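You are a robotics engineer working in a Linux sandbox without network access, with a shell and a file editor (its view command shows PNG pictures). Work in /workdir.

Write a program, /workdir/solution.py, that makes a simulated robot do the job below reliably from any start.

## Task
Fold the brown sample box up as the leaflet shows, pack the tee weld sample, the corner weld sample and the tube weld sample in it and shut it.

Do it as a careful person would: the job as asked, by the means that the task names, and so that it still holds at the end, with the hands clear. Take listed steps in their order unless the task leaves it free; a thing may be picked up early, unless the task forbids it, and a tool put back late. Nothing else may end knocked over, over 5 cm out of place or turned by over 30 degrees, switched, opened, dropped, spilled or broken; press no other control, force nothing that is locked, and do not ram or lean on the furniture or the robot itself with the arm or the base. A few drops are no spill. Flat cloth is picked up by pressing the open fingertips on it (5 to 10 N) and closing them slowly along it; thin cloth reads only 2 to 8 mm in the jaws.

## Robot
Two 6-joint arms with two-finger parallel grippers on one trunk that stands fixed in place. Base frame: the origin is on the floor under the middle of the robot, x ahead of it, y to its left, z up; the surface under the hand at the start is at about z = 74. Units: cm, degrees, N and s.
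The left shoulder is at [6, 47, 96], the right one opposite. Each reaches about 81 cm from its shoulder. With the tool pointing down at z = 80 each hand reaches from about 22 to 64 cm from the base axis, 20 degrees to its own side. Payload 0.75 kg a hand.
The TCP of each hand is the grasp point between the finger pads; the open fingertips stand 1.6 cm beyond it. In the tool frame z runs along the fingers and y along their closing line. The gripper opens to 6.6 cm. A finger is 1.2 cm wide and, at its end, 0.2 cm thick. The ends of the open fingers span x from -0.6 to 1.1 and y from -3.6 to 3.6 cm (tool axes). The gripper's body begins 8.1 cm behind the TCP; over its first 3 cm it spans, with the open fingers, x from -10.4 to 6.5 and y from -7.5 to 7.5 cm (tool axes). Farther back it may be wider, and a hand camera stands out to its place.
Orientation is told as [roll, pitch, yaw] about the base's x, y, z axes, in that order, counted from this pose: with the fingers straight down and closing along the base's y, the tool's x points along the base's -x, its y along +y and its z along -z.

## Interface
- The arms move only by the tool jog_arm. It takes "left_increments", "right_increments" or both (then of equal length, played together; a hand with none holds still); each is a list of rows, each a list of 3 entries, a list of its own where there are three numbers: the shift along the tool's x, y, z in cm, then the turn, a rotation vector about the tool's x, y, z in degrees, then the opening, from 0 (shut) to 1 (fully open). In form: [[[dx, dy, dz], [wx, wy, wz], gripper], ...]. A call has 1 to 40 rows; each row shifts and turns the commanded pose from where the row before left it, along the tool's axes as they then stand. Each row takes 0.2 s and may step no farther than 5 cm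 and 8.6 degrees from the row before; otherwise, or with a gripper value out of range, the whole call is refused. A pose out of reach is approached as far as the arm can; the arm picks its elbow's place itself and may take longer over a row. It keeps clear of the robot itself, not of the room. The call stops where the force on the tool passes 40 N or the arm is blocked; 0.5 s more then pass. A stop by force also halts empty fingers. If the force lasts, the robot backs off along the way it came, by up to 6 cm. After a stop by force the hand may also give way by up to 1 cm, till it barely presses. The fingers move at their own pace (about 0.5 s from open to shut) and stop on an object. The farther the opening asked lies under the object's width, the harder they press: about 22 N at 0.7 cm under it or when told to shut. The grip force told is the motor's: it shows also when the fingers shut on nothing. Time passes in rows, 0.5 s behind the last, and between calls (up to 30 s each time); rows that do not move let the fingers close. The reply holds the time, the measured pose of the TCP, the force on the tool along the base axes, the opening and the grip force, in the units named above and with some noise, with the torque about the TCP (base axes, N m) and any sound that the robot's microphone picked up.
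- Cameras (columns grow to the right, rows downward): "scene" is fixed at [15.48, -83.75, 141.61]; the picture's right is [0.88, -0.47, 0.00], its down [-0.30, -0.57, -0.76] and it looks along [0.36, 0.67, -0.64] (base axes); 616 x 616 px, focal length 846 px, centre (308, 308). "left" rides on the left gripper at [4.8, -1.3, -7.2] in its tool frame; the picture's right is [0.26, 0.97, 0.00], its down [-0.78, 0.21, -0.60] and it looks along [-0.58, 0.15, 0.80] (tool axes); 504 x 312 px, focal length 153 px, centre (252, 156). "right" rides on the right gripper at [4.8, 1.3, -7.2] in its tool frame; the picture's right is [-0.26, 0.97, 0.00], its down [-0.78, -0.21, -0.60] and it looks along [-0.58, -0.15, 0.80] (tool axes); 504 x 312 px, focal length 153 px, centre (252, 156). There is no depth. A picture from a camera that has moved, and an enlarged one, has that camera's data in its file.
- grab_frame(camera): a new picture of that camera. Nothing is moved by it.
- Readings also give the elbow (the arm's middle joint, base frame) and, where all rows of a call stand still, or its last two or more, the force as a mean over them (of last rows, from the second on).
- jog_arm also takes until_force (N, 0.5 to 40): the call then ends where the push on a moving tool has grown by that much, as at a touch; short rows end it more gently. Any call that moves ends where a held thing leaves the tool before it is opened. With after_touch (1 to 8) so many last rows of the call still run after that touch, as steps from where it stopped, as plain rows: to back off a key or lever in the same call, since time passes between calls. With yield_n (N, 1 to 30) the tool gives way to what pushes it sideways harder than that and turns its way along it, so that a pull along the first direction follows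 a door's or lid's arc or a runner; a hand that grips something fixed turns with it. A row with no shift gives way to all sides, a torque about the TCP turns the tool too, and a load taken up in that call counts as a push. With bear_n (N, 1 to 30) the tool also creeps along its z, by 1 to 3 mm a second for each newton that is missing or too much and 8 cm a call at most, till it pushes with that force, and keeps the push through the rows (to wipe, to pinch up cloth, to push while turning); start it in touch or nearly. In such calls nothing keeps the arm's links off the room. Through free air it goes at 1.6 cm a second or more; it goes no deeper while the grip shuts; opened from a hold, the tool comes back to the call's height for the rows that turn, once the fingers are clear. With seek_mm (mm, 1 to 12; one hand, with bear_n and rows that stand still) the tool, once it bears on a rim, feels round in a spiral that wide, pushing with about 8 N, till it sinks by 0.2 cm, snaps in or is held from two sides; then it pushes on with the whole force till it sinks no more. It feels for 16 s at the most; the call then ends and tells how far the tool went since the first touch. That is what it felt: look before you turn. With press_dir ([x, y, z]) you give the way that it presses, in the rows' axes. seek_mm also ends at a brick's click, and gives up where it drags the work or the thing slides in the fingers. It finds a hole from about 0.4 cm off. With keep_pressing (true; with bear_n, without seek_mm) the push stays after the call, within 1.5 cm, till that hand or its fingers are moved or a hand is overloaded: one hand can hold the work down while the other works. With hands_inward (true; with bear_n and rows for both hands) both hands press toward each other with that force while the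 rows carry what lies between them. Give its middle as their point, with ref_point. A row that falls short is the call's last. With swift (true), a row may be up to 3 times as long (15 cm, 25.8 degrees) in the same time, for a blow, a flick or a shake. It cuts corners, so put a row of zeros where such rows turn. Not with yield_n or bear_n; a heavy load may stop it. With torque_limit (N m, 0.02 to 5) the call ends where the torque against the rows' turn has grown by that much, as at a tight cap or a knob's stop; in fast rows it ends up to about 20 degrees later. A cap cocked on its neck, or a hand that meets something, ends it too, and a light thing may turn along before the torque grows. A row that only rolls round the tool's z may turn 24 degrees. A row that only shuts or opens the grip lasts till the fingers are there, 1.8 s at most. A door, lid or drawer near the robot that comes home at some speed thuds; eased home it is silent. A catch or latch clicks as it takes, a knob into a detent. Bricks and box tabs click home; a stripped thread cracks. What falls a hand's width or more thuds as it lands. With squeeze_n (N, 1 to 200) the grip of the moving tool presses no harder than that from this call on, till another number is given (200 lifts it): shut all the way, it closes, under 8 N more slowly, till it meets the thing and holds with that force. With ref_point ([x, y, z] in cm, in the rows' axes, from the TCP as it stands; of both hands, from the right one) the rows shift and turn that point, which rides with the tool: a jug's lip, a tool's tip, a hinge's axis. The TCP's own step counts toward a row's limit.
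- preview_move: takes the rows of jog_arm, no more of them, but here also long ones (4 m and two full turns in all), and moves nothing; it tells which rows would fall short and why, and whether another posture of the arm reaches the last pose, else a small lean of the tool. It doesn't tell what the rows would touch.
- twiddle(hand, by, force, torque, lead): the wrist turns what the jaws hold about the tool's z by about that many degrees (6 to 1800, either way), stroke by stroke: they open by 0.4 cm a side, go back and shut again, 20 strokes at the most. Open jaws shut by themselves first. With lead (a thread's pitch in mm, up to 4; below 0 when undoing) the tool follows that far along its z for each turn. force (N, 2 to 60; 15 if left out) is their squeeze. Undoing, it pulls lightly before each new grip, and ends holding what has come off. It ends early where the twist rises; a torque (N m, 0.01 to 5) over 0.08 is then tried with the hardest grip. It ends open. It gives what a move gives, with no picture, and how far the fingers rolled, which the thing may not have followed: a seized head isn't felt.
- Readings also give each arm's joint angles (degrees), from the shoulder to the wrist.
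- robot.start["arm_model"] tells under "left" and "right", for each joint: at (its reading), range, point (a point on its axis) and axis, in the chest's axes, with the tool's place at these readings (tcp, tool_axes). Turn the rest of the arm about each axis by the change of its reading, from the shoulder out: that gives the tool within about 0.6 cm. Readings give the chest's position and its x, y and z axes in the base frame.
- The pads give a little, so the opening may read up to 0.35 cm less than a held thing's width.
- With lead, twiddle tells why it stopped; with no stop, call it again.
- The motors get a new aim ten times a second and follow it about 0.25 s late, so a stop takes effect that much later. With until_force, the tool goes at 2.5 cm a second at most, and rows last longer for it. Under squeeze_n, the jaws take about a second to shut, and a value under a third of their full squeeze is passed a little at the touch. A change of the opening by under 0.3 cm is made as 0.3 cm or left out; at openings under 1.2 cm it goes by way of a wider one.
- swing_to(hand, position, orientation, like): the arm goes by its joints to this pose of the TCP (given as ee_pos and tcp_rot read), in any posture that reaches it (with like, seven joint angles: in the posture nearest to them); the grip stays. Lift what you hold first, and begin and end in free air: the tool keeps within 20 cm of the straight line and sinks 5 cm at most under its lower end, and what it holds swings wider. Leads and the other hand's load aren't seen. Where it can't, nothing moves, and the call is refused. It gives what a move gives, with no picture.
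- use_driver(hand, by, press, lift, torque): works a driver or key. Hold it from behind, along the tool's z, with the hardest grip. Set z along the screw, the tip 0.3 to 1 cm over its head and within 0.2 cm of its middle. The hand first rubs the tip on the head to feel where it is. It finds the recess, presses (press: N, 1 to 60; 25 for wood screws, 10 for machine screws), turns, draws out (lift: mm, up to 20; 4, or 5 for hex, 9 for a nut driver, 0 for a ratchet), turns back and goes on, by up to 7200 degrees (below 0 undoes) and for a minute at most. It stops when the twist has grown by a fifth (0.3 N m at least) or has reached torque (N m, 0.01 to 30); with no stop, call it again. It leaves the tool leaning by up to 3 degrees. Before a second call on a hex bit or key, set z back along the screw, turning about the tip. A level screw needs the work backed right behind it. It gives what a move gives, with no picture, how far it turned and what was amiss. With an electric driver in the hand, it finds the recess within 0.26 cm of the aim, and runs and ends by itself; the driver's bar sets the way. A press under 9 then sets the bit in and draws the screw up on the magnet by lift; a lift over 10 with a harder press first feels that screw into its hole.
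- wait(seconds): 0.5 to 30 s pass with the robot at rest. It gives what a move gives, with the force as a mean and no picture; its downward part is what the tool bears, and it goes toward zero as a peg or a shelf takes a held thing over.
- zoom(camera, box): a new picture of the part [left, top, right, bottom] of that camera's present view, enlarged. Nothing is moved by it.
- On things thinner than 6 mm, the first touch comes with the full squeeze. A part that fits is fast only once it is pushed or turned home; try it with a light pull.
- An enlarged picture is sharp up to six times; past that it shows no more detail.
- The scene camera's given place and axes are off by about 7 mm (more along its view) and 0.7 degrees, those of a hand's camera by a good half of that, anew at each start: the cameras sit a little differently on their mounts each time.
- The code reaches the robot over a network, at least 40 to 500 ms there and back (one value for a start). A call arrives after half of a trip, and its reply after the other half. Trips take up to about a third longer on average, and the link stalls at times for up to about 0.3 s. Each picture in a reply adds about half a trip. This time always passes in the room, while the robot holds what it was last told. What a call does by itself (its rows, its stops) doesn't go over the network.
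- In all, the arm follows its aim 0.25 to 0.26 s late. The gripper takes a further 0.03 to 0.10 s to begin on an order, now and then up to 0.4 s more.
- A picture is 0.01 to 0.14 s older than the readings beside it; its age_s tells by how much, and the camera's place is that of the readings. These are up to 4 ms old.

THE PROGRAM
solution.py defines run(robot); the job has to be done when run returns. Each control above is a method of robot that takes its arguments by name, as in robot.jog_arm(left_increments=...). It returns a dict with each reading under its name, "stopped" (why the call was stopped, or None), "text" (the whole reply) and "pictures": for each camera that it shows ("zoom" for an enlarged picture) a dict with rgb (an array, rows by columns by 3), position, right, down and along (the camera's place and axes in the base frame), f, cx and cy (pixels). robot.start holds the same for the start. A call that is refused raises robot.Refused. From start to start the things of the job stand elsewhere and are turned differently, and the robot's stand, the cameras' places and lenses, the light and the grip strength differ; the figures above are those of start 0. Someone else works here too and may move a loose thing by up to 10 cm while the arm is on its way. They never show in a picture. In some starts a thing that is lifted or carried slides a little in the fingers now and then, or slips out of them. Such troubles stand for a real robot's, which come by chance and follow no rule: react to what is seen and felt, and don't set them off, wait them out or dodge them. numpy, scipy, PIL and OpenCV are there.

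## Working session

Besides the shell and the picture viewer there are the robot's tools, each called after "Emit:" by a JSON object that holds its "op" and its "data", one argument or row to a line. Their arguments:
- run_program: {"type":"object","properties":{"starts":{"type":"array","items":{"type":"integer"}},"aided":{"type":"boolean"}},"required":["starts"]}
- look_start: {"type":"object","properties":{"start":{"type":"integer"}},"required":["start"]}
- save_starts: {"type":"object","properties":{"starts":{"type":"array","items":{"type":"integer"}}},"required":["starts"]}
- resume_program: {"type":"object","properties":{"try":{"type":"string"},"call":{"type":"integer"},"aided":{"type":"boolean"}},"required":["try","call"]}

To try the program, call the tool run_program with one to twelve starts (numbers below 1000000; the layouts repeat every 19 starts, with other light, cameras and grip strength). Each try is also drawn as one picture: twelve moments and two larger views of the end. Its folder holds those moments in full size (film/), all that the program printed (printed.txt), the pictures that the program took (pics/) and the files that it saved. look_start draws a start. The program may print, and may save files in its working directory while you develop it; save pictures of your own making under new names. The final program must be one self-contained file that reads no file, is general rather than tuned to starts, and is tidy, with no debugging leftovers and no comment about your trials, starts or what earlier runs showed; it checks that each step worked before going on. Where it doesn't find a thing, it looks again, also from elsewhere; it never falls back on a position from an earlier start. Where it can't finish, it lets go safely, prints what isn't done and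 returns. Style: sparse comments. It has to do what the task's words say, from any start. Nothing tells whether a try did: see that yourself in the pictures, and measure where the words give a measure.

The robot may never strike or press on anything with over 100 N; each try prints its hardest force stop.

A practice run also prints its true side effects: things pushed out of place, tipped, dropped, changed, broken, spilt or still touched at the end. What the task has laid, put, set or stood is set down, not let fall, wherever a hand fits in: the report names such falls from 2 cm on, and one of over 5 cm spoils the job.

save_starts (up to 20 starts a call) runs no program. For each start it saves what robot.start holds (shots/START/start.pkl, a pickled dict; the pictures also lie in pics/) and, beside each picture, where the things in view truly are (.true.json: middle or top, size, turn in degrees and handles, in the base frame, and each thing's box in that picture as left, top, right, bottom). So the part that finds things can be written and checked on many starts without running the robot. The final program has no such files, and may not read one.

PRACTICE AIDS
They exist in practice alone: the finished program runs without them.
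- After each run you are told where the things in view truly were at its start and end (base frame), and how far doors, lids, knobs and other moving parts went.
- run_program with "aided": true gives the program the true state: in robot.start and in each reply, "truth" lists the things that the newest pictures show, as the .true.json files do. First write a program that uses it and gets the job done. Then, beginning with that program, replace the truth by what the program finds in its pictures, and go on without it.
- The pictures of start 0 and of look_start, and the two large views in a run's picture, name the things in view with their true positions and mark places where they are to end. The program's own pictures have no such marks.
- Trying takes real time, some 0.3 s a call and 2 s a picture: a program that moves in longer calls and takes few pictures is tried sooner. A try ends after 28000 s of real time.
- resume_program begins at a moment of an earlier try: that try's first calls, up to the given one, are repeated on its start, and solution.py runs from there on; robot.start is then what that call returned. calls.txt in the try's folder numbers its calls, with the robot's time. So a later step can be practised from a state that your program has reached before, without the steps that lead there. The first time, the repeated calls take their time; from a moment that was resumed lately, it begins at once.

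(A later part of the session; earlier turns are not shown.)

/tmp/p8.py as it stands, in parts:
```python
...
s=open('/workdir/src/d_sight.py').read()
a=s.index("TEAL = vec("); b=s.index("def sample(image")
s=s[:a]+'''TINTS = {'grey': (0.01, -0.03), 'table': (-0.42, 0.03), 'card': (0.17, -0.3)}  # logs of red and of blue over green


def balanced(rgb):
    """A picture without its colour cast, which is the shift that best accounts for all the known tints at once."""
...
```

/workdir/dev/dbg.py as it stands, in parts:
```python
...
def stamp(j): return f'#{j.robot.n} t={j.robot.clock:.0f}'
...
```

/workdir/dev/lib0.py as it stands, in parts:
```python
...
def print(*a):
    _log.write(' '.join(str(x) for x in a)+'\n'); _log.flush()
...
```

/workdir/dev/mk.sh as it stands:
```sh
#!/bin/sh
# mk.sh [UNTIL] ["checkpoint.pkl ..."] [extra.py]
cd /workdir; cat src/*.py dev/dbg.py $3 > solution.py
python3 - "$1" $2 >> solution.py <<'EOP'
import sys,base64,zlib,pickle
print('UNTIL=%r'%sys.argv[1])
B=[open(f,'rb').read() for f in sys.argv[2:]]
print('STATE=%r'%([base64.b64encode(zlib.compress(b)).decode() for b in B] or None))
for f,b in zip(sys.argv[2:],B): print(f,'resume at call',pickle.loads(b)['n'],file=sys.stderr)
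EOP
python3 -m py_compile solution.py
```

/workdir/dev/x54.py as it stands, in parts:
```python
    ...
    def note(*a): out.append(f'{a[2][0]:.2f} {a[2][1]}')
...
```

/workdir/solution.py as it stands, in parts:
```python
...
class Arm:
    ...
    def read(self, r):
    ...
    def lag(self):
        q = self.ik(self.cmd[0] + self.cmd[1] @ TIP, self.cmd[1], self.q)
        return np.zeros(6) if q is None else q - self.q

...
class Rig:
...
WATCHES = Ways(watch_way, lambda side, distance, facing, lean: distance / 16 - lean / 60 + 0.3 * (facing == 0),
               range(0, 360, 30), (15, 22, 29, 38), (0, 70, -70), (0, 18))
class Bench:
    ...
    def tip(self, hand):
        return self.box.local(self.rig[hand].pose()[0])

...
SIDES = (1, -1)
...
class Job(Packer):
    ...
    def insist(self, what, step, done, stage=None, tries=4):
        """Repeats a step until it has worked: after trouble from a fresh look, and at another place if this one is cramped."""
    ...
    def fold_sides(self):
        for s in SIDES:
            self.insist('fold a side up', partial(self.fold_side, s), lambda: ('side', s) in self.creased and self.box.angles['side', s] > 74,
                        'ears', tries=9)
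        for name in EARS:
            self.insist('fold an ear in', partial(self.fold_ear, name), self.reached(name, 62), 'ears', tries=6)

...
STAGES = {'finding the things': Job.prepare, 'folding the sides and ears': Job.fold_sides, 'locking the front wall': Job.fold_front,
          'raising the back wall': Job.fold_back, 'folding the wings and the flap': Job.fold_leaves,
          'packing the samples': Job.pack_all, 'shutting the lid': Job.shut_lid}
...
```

View /tmp/in120.png

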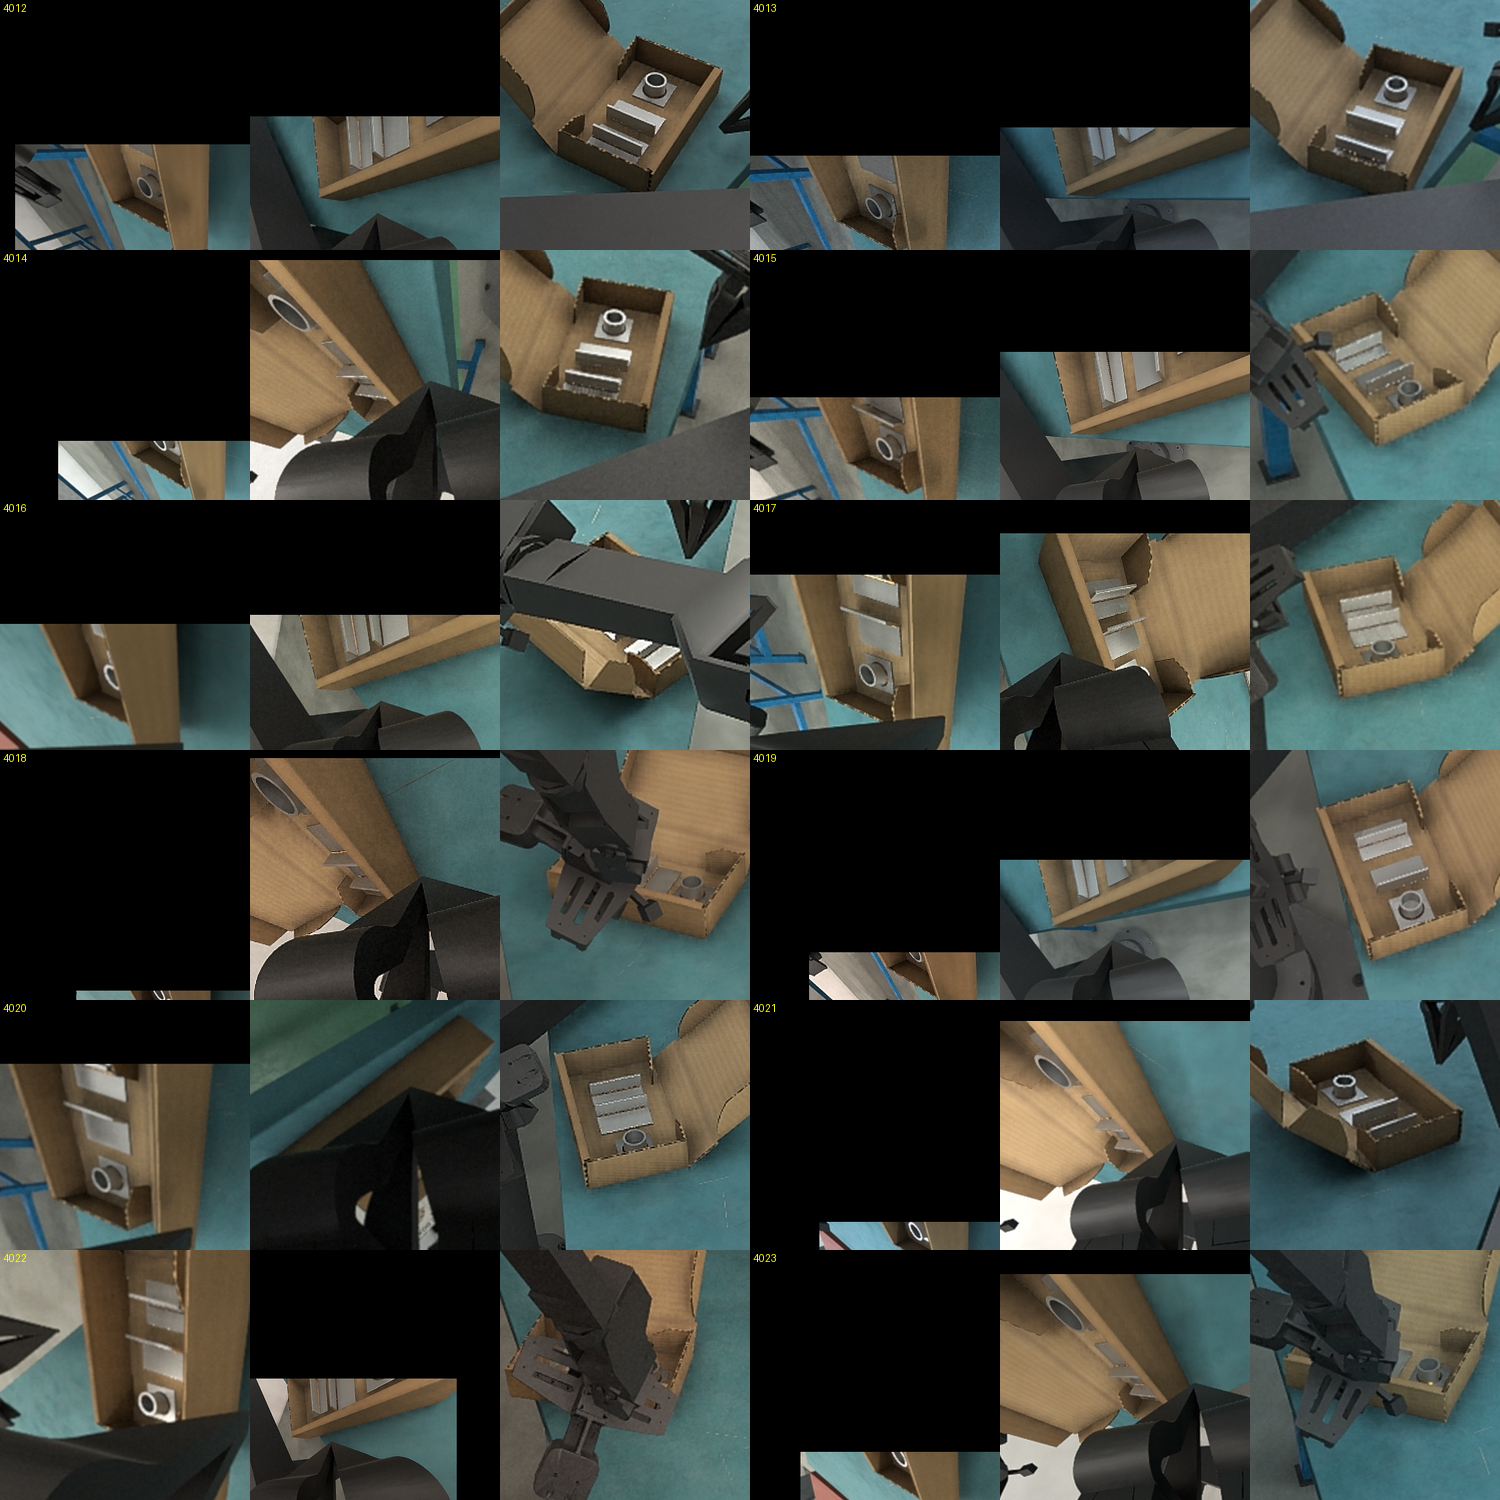

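```bash
cd /workdir
cat > dev/sidelog.py <<'E'

def snap(j,p=(0,0,2),half=18,tag='',*vals): note('  snap',stamp(j),tag,*vals)
def peek(j,tag,*vals): note('  peek',stamp(j),tag,*vals)
_take=Rig.take
_init=Job.__init__
def _i(j,r):
    _init(j,r); _G['job']=j
Job.__init__=_i
def _t(s,r):
    _take(s,r); st=traceback.extract_stack(); j=_G.get('job')
    fs=[f for f in st if f.name in('fold_side','pick_edge','set_up')]
    if j and any(f.name=='fold_side' for f in st) and not any(f.name=='travel' for f in st):
        note('  C',s.robot.n,fs[-1].name,fs[-1].lineno,'hold',j.holding and j.holding[0],*[f"{h[0]}: tip{j.tip(h).round(2)} F{(a.force@j.box.axes).round(0)} lag{a.lag().round(1)}" for h,a in s.arms.items()])
Rig.take=_t
_su=Bench.set_up
def _s(j,ways,holds=WATCHES):
    out=_su(j,ways,holds)
    if j.holding: note('  HOLD',j.holding[0],j.holding[1][-1][0],'z-axis',j.holding[1][-1][1][:,2],'q',j.rig[j.holding[0]].q)
    return out
Bench.set_up=_s
Job.fold_sides=lambda self:[self.insist('fold a side up', partial(self.fold_side, s), lambda: ('side', s) in self.creased and self.box.angles['side', s] > 74,'ears', tries=9) for s in SIDES]
Job.fold_sides.__name__='fold_sides'
STAGES['folding the sides and ears']=Job.fold_sides
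E
sh dev/mk.sh fold_sides "" dev/sidelog.py; grep -n "def pick_edge" -A18 solution.py | cut -c1-90; grep -n "def fold_side(" -A27 solution.py | cut -c1-70
```

```text
1255:    def pick_edge(self, hand, plane, reach, angle, force):
1256-        """Lifts a flat panel by friction on its cut edge, so that it stays off the t
1257-        arm, start = self.rig[hand], reach + 0.4
1258-        self.go(**{hand: plane.finger(start + 0.3, 1.3)}, free=True)
1259-        for depth in (0.5, 0.9):
1260-            self.go(**{hand: plane.finger(start + 0.3, plane.floor - depth)}, step=0.
1261-            table = plane.outer(self.box, arm)[1]
1262-            if table > plane.floor - depth + 0.25:
1263-                break
1264-        depth = np.clip(arm.fk(arm.q + arm.give(arm.q, 5 * UP))[0][2] - arm.fk(arm.q)
1265-        self.go(**{hand: plane.finger(start - 0.6, table - depth, 8, SPAN - 1.2, (-fo
1266-        note('table', table, depth, 'edge', plane.outer(self.box, arm))
1267-        self.go(**{hand: plane.finger(start - 0.65, table + 0.6, 8, SPAN - 1.2, (-for
1268-        way = [plane.finger(start - 0.6 - reach * (1 - cos(a)) - a / 150, table + rea
1269-               for a in np.linspace(14, angle, 6)]
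1270-        self.go(**{hand: way}, step=reach / 20, gently=True)
1271-        peek(self, 'lifted')
1272-        self.go(**{hand: [plane.finger(reach * cos(0.7 * angle) + 0.3, reach * sin(0.
1273-        return table
1283:    def fold_side(self, s):
1284-        """Folds a side well past upright and holds it there a wh
1285-        hand, plane = self.set_up(*self.side_plan(s))
1286-        name, way, peak, table = ('side', s), self.side_way(plane
1287-        if self.box.angles[name] < 10:
1288-            self.doubts = [any_angle(name, 0, 40)]
1289-            table = self.pick_edge(hand, plane, HEIGHT, 42, min(5
1290-            self.relook({name: 14})
1291-            if self.box.angles[name] < 8:
1292-                return
1293-        self.doubts = [[{name: a, ('front ear', s): -20 * (a > 70
1294-        holder, hold = self.holding
1295-        self.go(**{hand: way[1], holder: (vec(*self.tip(holder)[:
1296-        self.go(**{hand: way[2:]}, step=0.5)
1297-        for force in (6, 8, 10, 12, 14, 14, 14):
1298-            u, z = plane.outer(self.box, self.rig[hand])
1299-            angle = np.degrees(np.arctan2(z - table - HALF_CARD, 
1300-            if angle > peak - 2:
1301-                break
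1302-            self.go(**{hand: plane.on_face(2.9, peak, force)}, re
1303-        peek(self, 'peak', angle, force)
1304-        self.go(**{hand: plane.on_face(2.9, peak, 3)})
1305-        self.rig.wait(15)
1306-        self.creased.add(name)
1307-        self.go(**{hand: [plane.on_face(3, a) for a in (130, 110,
1308-        self.relook(self.doubts[0][11])
1309-
1310-    def ear_way(self, name, flip, tilt):
```

Emit:
{"op": "run_program", "data": {
  "starts": [4000,4003,4018,4019,3007],
  "aided": true
}}

```text
start 4000: the program ran to its end; ended at 261 s after 160 calls; force stops 0; side effects: lab box is still touched; lab box right side is still touched; picture: runs/121_start4000/film.png
truly, at the start (base frame, cm): brown sample box middle [40.6, 12.9, 74.1], turned -64.0 degrees; tee weld sample middle [35.9, 34.5, 75.0], turned 124.0 degrees; brown sample box inside top [40.7, 13.0, 74.3], turned -64.0 degrees; corner weld sample middle [24.6, 31.6, 75.0], turned -96.0 degrees; tube weld sample middle [52.8, -5.5, 75.0], turned -95.0 degrees; brown sample box left side middle [35.7, 22.9, 74.1], turned to 0.0 degrees (shut 90.0, open 0.0); brown sample box left back ear middle [42.5, 26.2, 74.1], turned to 0.0 degrees (shut 90.0, open 0.0); brown sample box left front ear middle [28.8, 19.5, 74.1], turned to -0.0 degrees (shut 90.0, open 0.0); brown sample box inner wall middle [29.6, 7.6, 74.1], turned to 0.0 degrees (shut 90.0, open 0.0); brown sample box left lid wing middle [49.7, 28.5, 74.1], turned to 0.0 degrees (shut 90.0, open 0.0); brown sample box wall top middle [31.6, 8.6, 74.1], turned to -0.0 degrees (shut 90.0, open 0.0); brown sample box front wall middle [33.7, 9.6, 74.1], turned to -0.0 degrees (shut 90.0, open 0.0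); brown sample box right front ear middle [38.4, -0.5, 74.1], turned to -0.0 degrees (shut 90.0, open 0.0); sample box leaflet middle [62.1, 42.7, 87.3], turned -39.0 degrees; brown sample box right side middle [45.4, 2.9, 74.1], turned to 0.0 degrees (shut 90.0, open 0.0); brown sample box back wall middle [47.4, 16.2, 74.1], turned to -0.0 degrees (shut 90.0, open 0.0)
truly, at the end (base frame, cm): brown sample box middle [40.4, -4.4, 74.1], turned -50.0 degrees; tee weld sample middle [35.9, 34.5, 75.0], turned 124.0 degrees; brown sample box inside top [40.5, -4.3, 74.3], turned -50.0 degrees; tube weld sample middle [56.8, -15.3, 75.0], turned -96.0 degrees; brown sample box right side middle [46.7, -12.1, 76.0], turned to 67.4 degrees (shut 90.0, open 0.0); brown sample box left side middle [34.6, 2.6, 76.1], turned to 92.0 degrees (shut 90.0, open 0.0); brown sample box right back ear middle [52.7, -7.6, 75.7], turned to -13.3 degrees (shut 90.0, open 0.0); brown sample box back wall middle [46.2, 0.4, 74.1], turned to 0.2 degrees (shut 90.0, open 0.0); brown sample box front wall middle [34.5, -9.3, 74.1], turned to -0.0 degrees (shut 90.0, open 0.0); brown sample box right front ear middle [41.9, -17.7, 75.4], turned to -36.6 degrees (shut 90.0, open 0.0); brown sample box left back ear middle [39.3, 8.1, 76.1], turned to -34.5 degrees (shut 90.0, open 0.0); brown sample box left front ear middle [28.1, -1.0, 76.1], turned to -34.5 degrees (shut 90.0, open 0.0); brown sample box wall top middle [32.7, -10.7, 74.1], turned to -0.0 degrees (shut 90.0, open 0.0); brown sample box inner wall middle [31.0, -12.2, 74.1], turned to -0.0 degrees (shut 90.0, open 0.0); brown sample box lid middle [51.7, 5.0, 74.2], turned to -0.2 degrees (shut 90.0, open 0.0); brown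 sample box right lid wing middle [58.3, -2.7, 74.2], turned to 0.2 degrees (shut 90.0, open 0.0)
truly, parts that move: brown sample box left side turns from 90 (shut) to 0 (open) degrees: 0 at the start, -0.5 to 157.9 on the way, 92 at the end; brown sample box left back ear turns from 90 (shut) to 0 (open) degrees: 0 at the start, -67.4 to 0.2 on the way, -34.5 at the end; brown sample box left front ear turns from 90 (shut) to 0 (open) degrees: -0 at the start, -67.5 to 0.5 on the way, -34.5 at the end; brown sample box inner wall turns from 90 (shut) to 0 (open) degrees: 0 at the start, 0 to 0 on the way, -0 at the end; brown sample box left lid wing turns from 90 (shut) to 0 (open) degrees: 0 at the start, 0 to 0.2 on the way, 0.2 at the end; brown sample box wall top turns from 90 (shut) to 0 (open) degrees: -0 at the start, -0 to -0 on the way, -0 at the end; brown sample box front wall turns from 90 (shut) to 0 (open) degrees: -0 at the start, -0 to 0.1 on the way, -0 at the end; brown sample box right front ear turns from 90 (shut) to 0 (open) degrees: -0 at the start, -65.4 to 0.3 on the way, -36.6 at the end

start 4003: the program ran to its end; ended at 342 s after 216 calls; force stops 1, the hardest at 40 N; side effects: lab box is still touched; picture: runs/121_start4003/film.png
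truly, at the start (base frame, cm): brown sample box middle [37.6, -10.2, 74.1], turned -102.0 degrees; tee weld sample middle [37.3, 15.7, 75.0], turned -55.0 degrees; brown sample box inside top [37.8, -10.3, 74.3], turned -102.0 degrees; corner weld sample middle [51.5, 9.7, 75.0], turned 161.0 degrees; tube weld sample middle [38.7, -29.1, 75.0], turned -5.0 degrees; brown sample box right side middle [35.3, -21.1, 74.1], turned to 0.0 degrees (shut 90.0, open 0.0); brown sample box right back ear middle [42.6, -22.7, 74.1], turned to 0.0 degrees (shut 90.0, open 0.0); brown sample box right front ear middle [27.7, -19.4, 74.1], turned to -0.0 degrees (shut 90.0, open 0.0); brown sample box left front ear middle [32.4, 2.3, 74.1], turned to -0.0 degrees (shut 90.0, open 0.0); brown sample box back wall middle [45.1, -11.8, 74.1], turned to -0.0 degrees (shut 90.0, open 0.0); brown sample box front wall middle [30.2, -8.6, 74.1], turned to -0.0 degrees (shut 90.0, open 0.0); brown sample box right lid wing middle [50.1, -23.3, 74.1], turned to 0.0 degrees (shut 90.0, open 0.0); brown sample box left side middle [40.0, 0.6, 74.1], turned to 0.0 degrees (shut 90.0, open 0.0); brown sample box wall top middle [27.9, -8.1, 74.1], turned to -0.0 degrees (shut 90.0, open 0.0); brown sample box inner wall middle [25.7, -7.6, 74.1], turned to -0.0 degrees (shut 90.0, open 0.0); brown sample box lid middle [52.0, -13.4, 74.1], turned to -0.0 degrees (shut 90.0, open 0.0)
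truly, at the end (base frame, cm): brown sample box middle [39.5, -8.0, 74.1], turned -46.0 degrees; tee weld sample middle [34.8, 32.4, 75.0], turned -55.0 degrees; brown sample box inside top [39.6, -7.9, 74.3], turned -46.0 degrees; corner weld sample middle [52.6, 29.4, 75.0], turned 163.0 degrees; tube weld sample middle [40.1, -32.6, 75.0], turned -5.0 degrees; brown sample box right side middle [46.2, -15.0, 76.0], turned to 74.9 degrees (shut 90.0, open 0.0); brown sample box left side middle [33.1, -1.4, 76.1], turned to 88.2 degrees (shut 90.0, open 0.0); brown sample box front wall middle [34.0, -13.3, 74.2], turned to 0.2 degrees (shut 90.0, open 0.0); brown sample box back wall middle [45.0, -2.7, 74.1], turned to 0.2 degrees (shut 90.0, open 0.0); brown sample box right front ear middle [41.3, -20.8, 75.8], turned to -19.1 degrees (shut 90.0, open 0.0); brown sample box right back ear middle [52.1, -10.3, 75.8], turned to -20.1 degrees (shut 90.0, open 0.0); brown sample box wall top middle [32.4, -14.9, 74.2], turned to 0.1 degrees (shut 90.0, open 0.0); brown sample box left front ear middle [27.1, -6.2, 76.1], turned to -18.0 degrees (shut 90.0, open 0.0); brown sample box left back ear middle [37.9, 4.3, 76.1], turned to -18.0 degrees (shut 90.0, open 0.0); brown sample box inner wall middle [30.8, -16.5, 74.2], turned to 0.0 degrees (shut 90.0, open 0.0); brown sample box lid middle [50.1, 2.2, 74.2], turned to -0.1 degrees (shut 90.0, open 0.0)
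truly, parts that move: brown sample box right side turns from 90 (shut) to 0 (open) degrees: 0 at the start, 0 to 151.8 on the way, 74.9 at the end; brown sample box right back ear turns from 90 (shut) to 0 (open) degrees: 0 at the start, -47 to 0.2 on the way, -20.1 at the end; brown sample box right front ear turns from 90 (shut) to 0 (open) degrees: -0 at the start, -47 to -0 on the way, -19.1 at the end; brown sample box left front ear turns from 90 (shut) to 0 (open) degrees: -0 at the start, -36.6 to 0.3 on the way, -18 at the end; brown sample box back wall turns from 90 (shut) to 0 (open) degrees: -0 at the start, -0.1 to 0.7 on the way, 0.2 at the end; brown sample box front wall turns from 90 (shut) to 0 (open) degrees: -0 at the start, -0 to 0.4 on the way, 0.2 at the end; brown sample box right lid wing turns from 90 (shut) to 0 (open) degrees: 0 at the start, 0 to 0.4 on the way, 0.4 at the end; brown sample box left side turns from 90 (shut) to 0 (open) degrees: 0 at the start, 0 to 148.6 on the way, 88.2 at the end
Trouble in trying to fold a side up: a hand was stopped: stopped in row 3 (right hand): the force on the tool passed its limit at 40 N (the readings are from after the stop); the commanded pose is now the measured one.

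start 4018: the program ran to its end; ended at 416 s after 211 calls; force stops 0; side effects: lab box is still touched; picture: runs/121_start4018/film.png
truly, at the start (base frame, cm): brown sample box middle [44.8, -20.1, 74.1], turned 95.0 degrees; tee weld sample middle [27.0, -5.0, 75.0], turned 18.0 degrees; brown sample box inside top [44.6, -20.1, 74.3], turned 95.0 degrees; corner weld sample middle [36.0, 11.4, 75.0], turned -135.0 degrees; tube weld sample middle [27.6, -45.2, 75.0], turned -143.0 degrees; brown sample box right lid wing middle [29.0, -11.3, 74.1], turned to 0.0 degrees (shut 90.0, open 0.0); brown sample box right back ear middle [36.3, -9.7, 74.1], turned to 0.0 degrees (shut 90.0, open 0.0); brown sample box right side middle [43.9, -9.1, 74.1], turned to 0.0 degrees (shut 90.0, open 0.0); brown sample box lid middle [30.1, -21.4, 74.1], turned to -0.0 degrees (shut 90.0, open 0.0); brown sample box back wall middle [37.2, -20.8, 74.1], turned to -0.0 degrees (shut 90.0, open 0.0); brown sample box lid flap middle [23.5, -21.9, 74.1], turned to 0.0 degrees (shut 90.0, open 0.0); brown sample box right front ear middle [51.6, -8.4, 74.1], turned to -0.0 degrees (shut 90.0, open 0.0); brown sample box left back ear middle [38.2, -31.8, 74.1], turned to 0.0 degrees (shut 90.0, open 0.0); brown sample box left side middle [45.7, -31.2, 74.1], turned to 0.0 degrees (shut 90.0, open 0.0); brown sample box left front ear middle [53.4, -30.5, 74.1], turned to -0.0 degrees (shut 90.0, open 0.0); brown sample box left lid wing middle [30.7, -31.5, 74.1], turned to 0.0 degrees (shut 90.0, open 0.0)
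truly, at the end (base frame, cm): brown sample box middle [38.3, -10.2, 74.1], turned -29.0 degrees; tee weld sample middle [28.0, 22.3, 75.0], turned 18.0 degrees; brown sample box inside top [38.4, -10.0, 74.3], turned -29.0 degrees; corner weld sample middle [35.6, 27.2, 75.0], turned -134.0 degrees; tube weld sample middle [27.6, -45.2, 75.0], turned -143.0 degrees; brown sample box right side middle [46.4, -14.7, 76.1], turned to 85.1 degrees (shut 90.0, open 0.0); brown sample box left side middle [30.4, -5.7, 76.1], turned to 92.6 degrees (shut 90.0, open 0.0); brown sample box front wall middle [34.5, -16.8, 74.2], turned to 0.2 degrees (shut 90.0, open 0.0); brown sample box right front ear middle [43.1, -21.7, 76.0], turned to -12.7 degrees (shut 90.0, open 0.0); brown sample box back wall middle [42.0, -3.5, 74.1], turned to 0.2 degrees (shut 90.0, open 0.0); brown sample box wall top middle [33.4, -18.8, 74.2], turned to 0.2 degrees (shut 90.0, open 0.0); brown sample box right back ear middle [50.5, -8.5, 76.0], turned to -12.7 degrees (shut 90.0, open 0.0); brown sample box left back ear middle [32.8, 1.1, 76.1], turned to -35.2 degrees (shut 90.0, open 0.0); brown sample box left front ear middle [25.6, -11.4, 76.2], turned to -35.2 degrees (shut 90.0, open 0.0); brown sample box inner wall middle [32.3, -20.8, 74.2], turned to 0.1 degrees (shut 90.0, open 0.0); brown sample box lid middle [45.5, 2.7, 74.2], turned to -0.1 degrees (shut 90.0, open 0.0)
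truly, parts that move: brown sample box right lid wing turns from 90 (shut) to 0 (open) degrees: 0 at the start, 0 to 0.4 on the way, 0.4 at the end; brown sample box right back ear turns from 90 (shut) to 0 (open) degrees: 0 at the start, -28.2 to 0.7 on the way, -12.7 at the end; brown sample box right side turns from 90 (shut) to 0 (open) degrees: 0 at the start, -0.1 to 146.6 on the way, 85.1 at the end; brown sample box lid turns from 90 (shut) to 0 (open) degrees: -0 at the start, -0.1 to 0.6 on the way, -0.1 at the end; brown sample box back wall turns from 90 (shut) to 0 (open) degrees: -0 at the start, -0.1 to 0.4 on the way, 0.2 at the end; brown sample box lid flap turns from 90 (shut) to 0 (open) degrees: 0 at the start, 0 to 0.2 on the way, 0.2 at the end; brown sample box right front ear turns from 90 (shut) to 0 (open) degrees: -0 at the start, -28.3 to 0.2 on the way, -12.7 at the end; brown sample box left back ear turns from 90 (shut) to 0 (open) degrees: 0 at the start, -63.1 to 0.6 on the way, -35.2 at the end
Trouble in trying to bring the box within reach: the box is not to be seen as it should be.

start 4019: the program ran to its end; ended at 243 s after 139 calls; force stops 0; side effects: lab box is still touched; picture: runs/121_start4019/film.png
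truly, at the start (base frame, cm): brown sample box middle [40.6, 12.9, 74.1], turned -64.0 degrees; tee weld sample middle [35.9, 34.5, 75.0], turned 124.0 degrees; brown sample box inside top [40.7, 13.0, 74.3], turned -64.0 degrees; corner weld sample middle [24.6, 31.6, 75.0], turned -96.0 degrees; tube weld sample middle [52.8, -5.5, 75.0], turned -95.0 degrees; brown sample box inner wall middle [29.6, 7.6, 74.1], turned to 0.0 degrees (shut 90.0, open 0.0); brown sample box right front ear middle [38.4, -0.5, 74.1], turned to -0.0 degrees (shut 90.0, open 0.0); brown sample box wall top middle [31.6, 8.6, 74.1], turned to -0.0 degrees (shut 90.0, open 0.0); brown sample box front wall middle [33.7, 9.6, 74.1], turned to -0.0 degrees (shut 90.0, open 0.0); brown sample box right side middle [45.4, 2.9, 74.1], turned to 0.0 degrees (shut 90.0, open 0.0); brown sample box left back ear middle [42.5, 26.2, 74.1], turned to 0.0 degrees (shut 90.0, open 0.0); brown sample box left side middle [35.7, 22.9, 74.1], turned to 0.0 degrees (shut 90.0, open 0.0); brown sample box left front ear middle [28.8, 19.5, 74.1], turned to -0.0 degrees (shut 90.0, open 0.0); sample box leaflet middle [62.1, 42.7, 87.3], turned -39.0 degrees; brown sample box left lid wing middle [49.7, 28.5, 74.1], turned to 0.0 degrees (shut 90.0, open 0.0); brown sample box right back ear middle [52.2, 6.2, 74.1], turned to 0.0 degrees (shut 90.0, open 0.0)
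truly, at the end (base frame, cm): brown sample box middle [39.8, -4.9, 74.1], turned -53.0 degrees; tee weld sample middle [35.9, 34.5, 75.0], turned 124.0 degrees; brown sample box inside top [39.9, -4.8, 74.3], turned -53.0 degrees; corner weld sample middle [24.6, 31.6, 75.0], turned -96.0 degrees; tube weld sample middle [57.0, -15.2, 75.0], turned -97.0 degrees; brown sample box right side middle [45.4, -12.5, 76.1], turned to 79.2 degrees (shut 90.0, open 0.0); brown sample box left side middle [34.4, 2.5, 76.1], turned to 91.1 degrees (shut 90.0, open 0.0); brown sample box front wall middle [33.6, -9.4, 74.2], turned to 0.1 degrees (shut 90.0, open 0.0); brown sample box back wall middle [45.9, -0.3, 74.2], turned to 0.2 degrees (shut 90.0, open 0.0); brown sample box left front ear middle [27.7, -0.8, 76.1], turned to -35.1 degrees (shut 90.0, open 0.0); brown sample box wall top middle [31.8, -10.8, 74.2], turned to 0.0 degrees (shut 90.0, open 0.0); brown sample box right front ear middle [40.4, -18.0, 75.8], turned to -36.1 degrees (shut 90.0, open 0.0); brown sample box left back ear middle [39.3, 7.7, 76.1], turned to -35.1 degrees (shut 90.0, open 0.0); brown sample box right back ear middle [51.9, -9.2, 75.8], turned to -31.8 degrees (shut 90.0, open 0.0); brown sample box inner wall middle [30.0, -12.1, 74.2], turned to -0.0 degrees (shut 90.0, open 0.0); brown sample box lid middle [51.6, 3.9, 74.2], turned to -0.1 degrees (shut 90.0, open 0.0)
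truly, parts that move: brown sample box inner wall turns from 90 (shut) to 0 (open) degrees: 0 at the start, 0 to 0 on the way, -0 at the end; brown sample box right front ear turns from 90 (shut) to 0 (open) degrees: -0 at the start, -74.1 to 0.2 on the way, -36.1 at the end; brown sample box wall top turns from 90 (shut) to 0 (open) degrees: -0 at the start, -0 to -0 on the way, 0 at the end; brown sample box front wall turns from 90 (shut) to 0 (open) degrees: -0 at the start, -0 to 0.2 on the way, 0.1 at the end; brown sample box right side turns from 90 (shut) to 0 (open) degrees: 0 at the start, -0.4 to 159.6 on the way, 79.2 at the end; brown sample box left back ear turns from 90 (shut) to 0 (open) degrees: 0 at the start, -70.4 to 0.3 on the way, -35.1 at the end; brown sample box left side turns from 90 (shut) to 0 (open) degrees: 0 at the start, 0 to 158.3 on the way, 91.1 at the end; brown sample box left front ear turns from 90 (shut) to 0 (open) degrees: -0 at the start, -70.4 to 0.1 on the way, -35.1 at the end

start 3007: the program ran to its end; ended at 275 s after 125 calls; force stops 0; side effects: lab box is still touched; picture: runs/121_start3007/film.png
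truly, at the start (base frame, cm): brown sample box middle [47.7, 6.0, 74.1], turned -35.0 degrees; tee weld sample middle [26.9, 12.7, 75.0], turned -14.0 degrees; brown sample box inside top [47.8, 6.1, 74.3], turned -35.0 degrees; corner weld sample middle [32.5, 22.8, 75.0], turned 52.0 degrees; tube weld sample middle [54.0, -20.4, 75.0], turned -80.0 degrees; brown sample box inner wall middle [40.8, -4.0, 74.1], turned to 0.0 degrees (shut 90.0, open 0.0); brown sample box left front ear middle [34.2, 6.0, 74.1], turned to -0.0 degrees (shut 90.0, open 0.0); brown sample box wall top middle [42.1, -2.1, 74.1], turned to -0.0 degrees (shut 90.0, open 0.0); brown sample box front wall middle [43.4, -0.3, 74.1], turned to -0.0 degrees (shut 90.0, open 0.0); brown sample box left side middle [38.6, 12.4, 74.1], turned to 0.0 degrees (shut 90.0, open 0.0); brown sample box right front ear middle [52.4, -6.7, 74.1], turned to -0.0 degrees (shut 90.0, open 0.0); brown sample box left back ear middle [42.9, 18.5, 74.1], turned to 0.0 degrees (shut 90.0, open 0.0); brown sample box right side middle [56.8, -0.3, 74.1], turned to 0.0 degrees (shut 90.0, open 0.0); brown sample box back wall middle [52.1, 12.3, 74.1], turned to -0.0 degrees (shut 90.0, open 0.0); brown sample box left lid wing middle [48.0, 24.1, 74.1], turned to 0.0 degrees (shut 90.0, open 0.0); brown sample box right back ear middle [61.1, 5.9, 74.1], turned to 0.0 degrees (shut 90.0, open 0.0)
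truly, at the end (base frame, cm): brown sample box middle [37.5, -5.6, 74.1], turned -41.0 degrees; tee weld sample middle [26.9, 12.7, 75.0], turned -14.0 degrees; brown sample box inside top [37.6, -5.5, 74.3], turned -41.0 degrees; corner weld sample middle [32.5, 22.8, 75.0], turned 52.0 degrees; tube weld sample middle [54.0, -20.4, 75.0], turned -80.0 degrees; brown sample box right side middle [44.5, -11.7, 76.1], turned to 86.7 degrees (shut 90.0, open 0.0); brown sample box left side middle [30.6, 0.3, 76.1], turned to 92.0 degrees (shut 90.0, open 0.0); brown sample box front wall middle [32.5, -11.4, 74.2], turned to 0.2 degrees (shut 90.0, open 0.0); brown sample box back wall middle [42.5, 0.1, 74.1], turned to 0.1 degrees (shut 90.0, open 0.0); brown sample box right front ear middle [39.8, -17.8, 76.1], turned to -12.4 degrees (shut 90.0, open 0.0); brown sample box wall top middle [31.0, -13.1, 74.2], turned to -0.0 degrees (shut 90.0, open 0.0); brown sample box left front ear middle [24.8, -4.2, 76.1], turned to -36.2 degrees (shut 90.0, open 0.0); brown sample box right back ear middle [49.7, -6.3, 76.0], turned to -12.4 degrees (shut 90.0, open 0.0); brown sample box left back ear middle [34.3, 6.6, 76.1], turned to -36.2 degrees (shut 90.0, open 0.0); brown sample box inner wall middle [29.5, -14.8, 74.2], turned to -0.0 degrees (shut 90.0, open 0.0); brown sample box lid middle [47.1, 5.5, 74.2], turned to -0.1 degrees (shut 90.0, open 0.0)
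truly, parts that move: brown sample box inner wall turns from 90 (shut) to 0 (open) degrees: 0 at the start, 0 to 0 on the way, -0 at the end; brown sample box left front ear turns from 90 (shut) to 0 (open) degrees: -0 at the start, -69.4 to 0.1 on the way, -36.2 at the end; brown sample box wall top turns from 90 (shut) to 0 (open) degrees: -0 at the start, -0 to -0 on the way, -0 at the end; brown sample box front wall turns from 90 (shut) to 0 (open) degrees: -0 at the start, -0 to 0.3 on the way, 0.2 at the end; brown sample box left side turns from 90 (shut) to 0 (open) degrees: 0 at the start, 0 to 157.9 on the way, 92 at the end; brown sample box right front ear turns from 90 (shut) to 0 (open) degrees: -0 at the start, -27.9 to 0.1 on the way, -12.4 at the end; brown sample box left back ear turns from 90 (shut) to 0 (open) degrees: 0 at the start, -69.3 to 0.3 on the way, -36.2 at the end; brown sample box right side turns from 90 (shut) to 0 (open) degrees: 0 at the start, 0 to 146.4 on the way, 86.7 at the end
```

```bash
cd /workdir && cp dev/final_v3.py solution.py; python3 - <<'E'
import re
for s in (4003,):
    L=open(f'runs/121_start{s}/log.txt').read().split('\n')
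    k=[i for i,l in enumerate(L) if 'fold a side' in l][0]
    for l in L[k:]:
        l=re.sub(r' lag\[[^\]]*\]','',l); l=re.sub(r'\s+',' ',l).replace('[ ','[').replace('. ',' ').replace('.]',']')
        print(l[:170])
E
```

```text
STEP fold a side up 0
share ((3.0), 'right', (Plane((9.15), -1, 0),), ((-6, 0), 40, 30, 315))
 look #139 t=206 467/4 [39.4 -6.5 -45.8] err[0.3 0.2 -0.8]
 C 140 set_up 1050 hold None l: tip[-5.53 0.07 1.93] F[-8 4 4] r: tip[9.96 0.41 5.57] F[-2 -16 2]
 C 141 set_up 1052 hold left l: tip[-5.94 -0.03 0.46] F[10 -3 16] r: tip[9.95 0.46 5.58] F[-1 -13 2]
 HOLD left [-6 0 0.62] z-axis [0.56 0.32 -0.77] q [-71.36 48.4 82.55 56.79 37.56 -59.42]
 C 142 pick_edge 1258 hold left l: tip[-5.53 0.06 0.46] F[10 -2 17] r: tip[10.4 -0.06 1.91] F[-0 3 3]
 C 143 pick_edge 1260 hold left l: tip[-5.54 0.07 0.46] F[10 -2 18] r: tip[10.4 -0.16 0.54] F[-0 -7 8]
 C 144 pick_edge 1265 hold left l: tip[-5.85 0.05 0.46] F[3 -1 23] r: tip[10.36 0.33 0.62] F[15 -8 7]
table 0.07 0.65 edge [4.32 0.07]
 C 145 pick_edge 1267 hold left l: tip[-5.67 -0.01 0.45] F[1 -1 24] r: tip[10.48 0.1 1.5 ] F[20 15 -7]
 C 146 pick_edge 1270 hold left l: tip[-5.53 0.06 0.44] F[3 1 24] r: tip[4.53 -0.24 3.46] F[0 9 -6]
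 peek #146 t=222 lifted
 C 147 pick_edge 1272 hold left l: tip[-5.53 0.07 0.45] F[1 -1 24] r: tip[10.37 -0.12 2.34] F[-1 -13 3]
 look #150 t=223 418/3 rs=7/9 [39 -6.2 -45.6] err[0.3 0.1 -0.6]
STEP fold a side up 1
share ((2.776351022408176), 'right', (Plane((9.15), -1, 0),), ((-6, 0), 40, 30, 315))
 look #154 t=225 427/7 rs=7/9 [39 -6.2 -45.6] err[0.3 0.1 -0.6]
 HOLD left [-6 0 0.62] z-axis [0.56 0.32 -0.77] q [-71.68 48.07 83.03 56.03 38.18 -59.47]
 C 155 pick_edge 1258 hold left l: tip[-5.88 -0.08 0.45] F[1 0 24] r: tip[10.64 -0.17 1.7 ] F[0 3 4]
 C 156 pick_edge 1260 hold left l: tip[-5.88 -0.08 0.45] F[1 0 23] r: tip[10.38 0.08 0.51] F[-1 -15 7]
 C 157 pick_edge 1265 hold left l: tip[-5.91 -0.08 0.44] F[-0 0 25] r: tip[10.14 0.38 0.61] F[18 -3 8]
table 0.04 0.65 edge [3.84 0.04]
 C 158 pick_edge 1267 hold left l: tip[-5.93 -0.06 0.45] F[-1 0 25] r: tip[9.78 0.34 1.88] F[18 12 -1]
 C 159 pick_edge 1270 hold left l: tip[-5.9 -0.09 0.46] F[-1 0 25] r: tip[6.1 -0.02 3.09] F[6 17 -7]
 peek #159 t=237 lifted
 C 160 pick_edge 1272 hold left l: tip[-5.87 -0.07 0.45] F[-1 0 24] r: tip[10.36 -0.1 2.02] F[-2 -14 3]
 look #163 t=238 381/7 rs=53/53 [38.9 -6.1 -45.8] err[0.3 0.2 -0.8]
 C 164 fold_side 1295 hold left l: tip[-6.02 -0.07 0.48] F[13 -4 9] r: tip[10.24 -0.15 0.78] F[2 2 4]
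 C 165 fold_side 1296 hold left l: tip[-6.03 -0.06 0.47] F[7 -3 12] r: tip[3.96 -0.17 2.35] F[8 -6 15]
 C 166 fold_side 1302 hold left l: tip[-5.85 -0.04 0.46] F[6 -1 12] r: tip[4.01 -0.07 2.17] F[9 -15 14]
 C 167 fold_side 1302 hold left l: tip[-5.83 -0.03 0.46] F[6 -2 13] r: tip[3.97 -0.06 2.08] F[12 -10 14]
 C 168 fold_side 1302 hold left l: tip[-5.82 -0.04 0.43] F[5 -1 13] r: tip[3.85 -0.01 1.92] F[13 -2 14]
 peek #168 t=250 peak 149.4 12
 C 169 fold_side 1304 hold left l: tip[-5.82 -0.04 0.44] F[4 -1 12] r: tip[3.88 -0.11 2.02] F[3 10 -1]
 C 170 fold_side 1305 hold left l: tip[-5.89 -0.07 0.44] F[2 1 14] r: tip[3.93 -0.08 2.21] F[3 4 -0]
 C 171 fold_side 1307 hold left l: tip[-5.89 -0.07 0.44] F[3 0 14] r: tip[7.99 -0.01 7.61] F[-0 -1 -5]
 look #174 t=269 475/19 rs=87/86 rfe=-30/-26 rbe=-28/-26 [38.4 -5.7 -45.7] err[0.2 0.2 -0.7]
STEP fold a side up 0
share ((1.0510939974066356), 'left', (Plane((-9.15), -1, 0),), ((3, 0), 40, 0, 45))
 C 175 set_up 1044 hold None l: tip[-5.46 0.2 5.77] F[7 -3 -6] r: tip[8.08 0.12 7.84] F[-0 -0 -5]
 look #179 t=275 371/5 rs=87/86 rfe=-30/-26 rbe=-29/-26 [38.5 -5.7 -45.7] err[0.3 0.2 -0.7]
 C 180 set_up 1050 hold None l: tip[-9.83 0.24 5.7 ] F[-1 -0 -5] r: tip[3.05 0.27 2.01] F[-3 -14 5]
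 C 181 set_up 1052 hold right l: tip[-9.78 0.22 5.77] F[-0 -1 -5] r: tip[3.94 -0.04 0.46] F[-2 13 25]
 HOLD right [3 0 0.62] z-axis [-0.64 0 -0.77] q [36.85 54.19 69.11 30.37 68.9 -163.61]
 C 182 pick_edge 1258 hold right l: tip[-10.13 0.27 1.9 ] F[-12 4 4] r: tip[3.06 0.26 0.46] F[-1 11 26]
 C 183 pick_edge 1260 hold right l: tip[-10.4 0.29 0.44] F[2 1 10] r: tip[3.06 0.27 0.45] F[-3 11 25]
 STOP 184 stopped in row 3 (right hand): the force on the tool passed its limit at 40 N (the readings are from after the stop); th
 C 184 pick_edge 1265 hold right l: tip[-10.19 0.16 0.36] F[7 -2 -0] r: tip[3.38 0.27 0.63] F[-0 -3 0]
TROUBLE fold a side up a hand was stopped: stopped in row 3 (right hand): the force on the tool passed its limit at 40 N (the readings are from after the stop); the comma
 snap #184 t=283 
 look #190 t=290 468/8 ls=-2/0 rs=82/75 rfe=-27/-19 rbe=-28/-21 [38.9 -6.7 -45.3] err[0.2 0.2 -0.3]
STEP fold a side up 1
share ((1.0309965943083057), 'left', (Plane((-9.15), -1, 0),), ((3, 0), 40, 0, 45))
 look #194 t=294 354/9 ls=-2/0 rs=78/75 rfe=-25/-19 rbe=-25/-21 [39 -6.8 -45 ] err[0.3 0.1 -0 ]
 C 195 set_up 1050 hold None l: tip[-10.72 -0.24 5.44] F[-12 4 2] r: tip[2.9 0.18 1.91] F[-3 -13 3]
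 C 196 set_up 1052 hold right l: tip[-10.68 -0.25 5.45] F[-9 3 2] r: tip[3.09 -0.01 0.48] F[-6 2 26]
 HOLD right [3 0 0.62] z-axis [-0.64 0 -0.77] q [36.29 54.12 69.53 30.76 69.41 -165.03]
 C 197 pick_edge 1258 hold right l: tip[-10.52 0.04 2.05] F[-12 4 3] r: tip[2.9 0.16 0.48] F[-6 2 26]
 C 198 pick_edge 1260 hold right l: tip[-10.65 0.03 0.44] F[1 -1 7] r: tip[2.93 0.17 0.47] F[-7 2 26]
 C 199 pick_edge 1265 hold right l: tip[-9.85 0.09 0.41] F[-23 1 11] r: tip[3.43 -0.01 0.45] F[-4 2 28]
table -0.02 0.65 edge [4.03 -0.05]
 C 200 pick_edge 1267 hold right l: tip[-10 0.43 1 ] F[-12 -2 -8] r: tip[3.25 0.2 0.45] F[-3 3 29]
 C 201 pick_edge 1270 hold right l: tip[-8.47 0.39 3.72] F[-21 4 5] r: tip[3.17 0.13 0.47] F[-2 2 28]
 peek #201 t=310 lifted
 C 202 pick_edge 1272 hold right l: tip[-10.53 0.12 2.17] F[15 -5 -6] r: tip[2.9 0.18 0.48] F[-2 2 28]
 look #205 t=311 240/13 ls=29/25 rs=75/75 rfe=-24/-19 rbe=-24/-20 [39.7 -7.7 -46.3] err[0.3 0.2 -0.3]
 C 206 fold_side 1295 hold right l: tip[-10.36 0.03 0.84] F[1 -2 4] r: tip[3.14 -0.04 0.49] F[-6 1 25]
 C 207 fold_side 1296 hold right l: tip[-3.43 0.49 2.59] F[-25 6 11] r: tip[3.17 -0.03 0.47] F[-6 -0 25]
 C 208 fold_side 1302 hold right l: tip[-3.34 0.51 2.5 ] F[-20 5 11] r: tip[3.14 -0.01 0.47] F[-6 -1 26]
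 C 209 fold_side 1302 hold right l: tip[-3.25 0.49 2.33] F[-21 5 11] r: tip[3.14 -0.01 0.47] F[-6 -1 27]
 C 210 fold_side 1302 hold right l: tip[-3.19 0.51 2.26] F[-22 4 12] r: tip[3.14 -0.01 0.47] F[-5 0 26]
 peek #210 t=323 peak 148.39 12
 C 211 fold_side 1304 hold right l: tip[-3.18 0.51 2.24] F[2 -0 8] r: tip[3.13 -0.02 0.47] F[-6 0 26]
 C 212 fold_side 1305 hold right l: tip[-3.15 0.47 2.31] F[-1 0 7] r: tip[3.21 -0.02 0.48] F[-6 -1 26]
 C 213 fold_side 1307 hold right l: tip[-7.98 0.08 7.77] F[1 -0 -6] r: tip[3.21 -0.02 0.48] F[-5 0 26]
 look #216 t=342 293/5 ls=92/88 rs=75/75 lfe=-16/-18 rfe=-24/-19 lbe=-15/-18 rbe=-22/-20 [39.8 -7.9 -46.3] err[0.3 0.1 -0.3]
CHECKPOINT fold_sides #216 t=342 real 453
```

```bash
cd /workdir && grep -n -B8 -A4 "TROUBLE" runs/121_start4018/log.txt | cut -c1-170 | head -30; sh dev/mk.sh "" "" dev/quiet.py
```

```text
54-  look #75 t=155  264/22 [40.4 -4.1 95.9] err[-0.4  0.2 -0.1]
55-  misses [-0.63 -1.07  0.  ] [ 0.47 -0.01  0.  ]
56-  misses [-1.03 -0.62  0.  ] [0.12 0.38 0.  ]
57-  misses [0.67 0.78 0.  ] [-0.08  0.06  0.  ]
58-  look #85 t=172  31/429 lfe=0/-2 [40.5 -7.6 37.5] err[-1.8 -0.6 -7.5] TILT 15
59-  look #85 t=172 WIDE 47/393 lfe=0/-2 [42.1 -3.8 66.6] err[-0.2  3.2 21.6] TILT 15
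60-  look #85 t=172  32/438 lfe=0/-2 [40.6 -7.6 36.5] err[-1.7 -0.6 -8.5] TILT 15
61-  look #85 t=172 WIDE 47/393 lfe=0/-2 [42.1 -3.8 66.6] err[-0.2  3.2 21.6] TILT 15
62:TROUBLE bring the box within reach the box is not to be seen as it should be
63-  snap #85 t=172 
64-  look #91 t=185  286/51 [42.  -9.5 43.3] err[-0.4  0.1 -2.7]
65-  look #91 t=185 WIDE 495/8 [42.2 -9.5 46.3] err[-0.2  0.1  0.3]
66-STEP bring the box within reach 1
```

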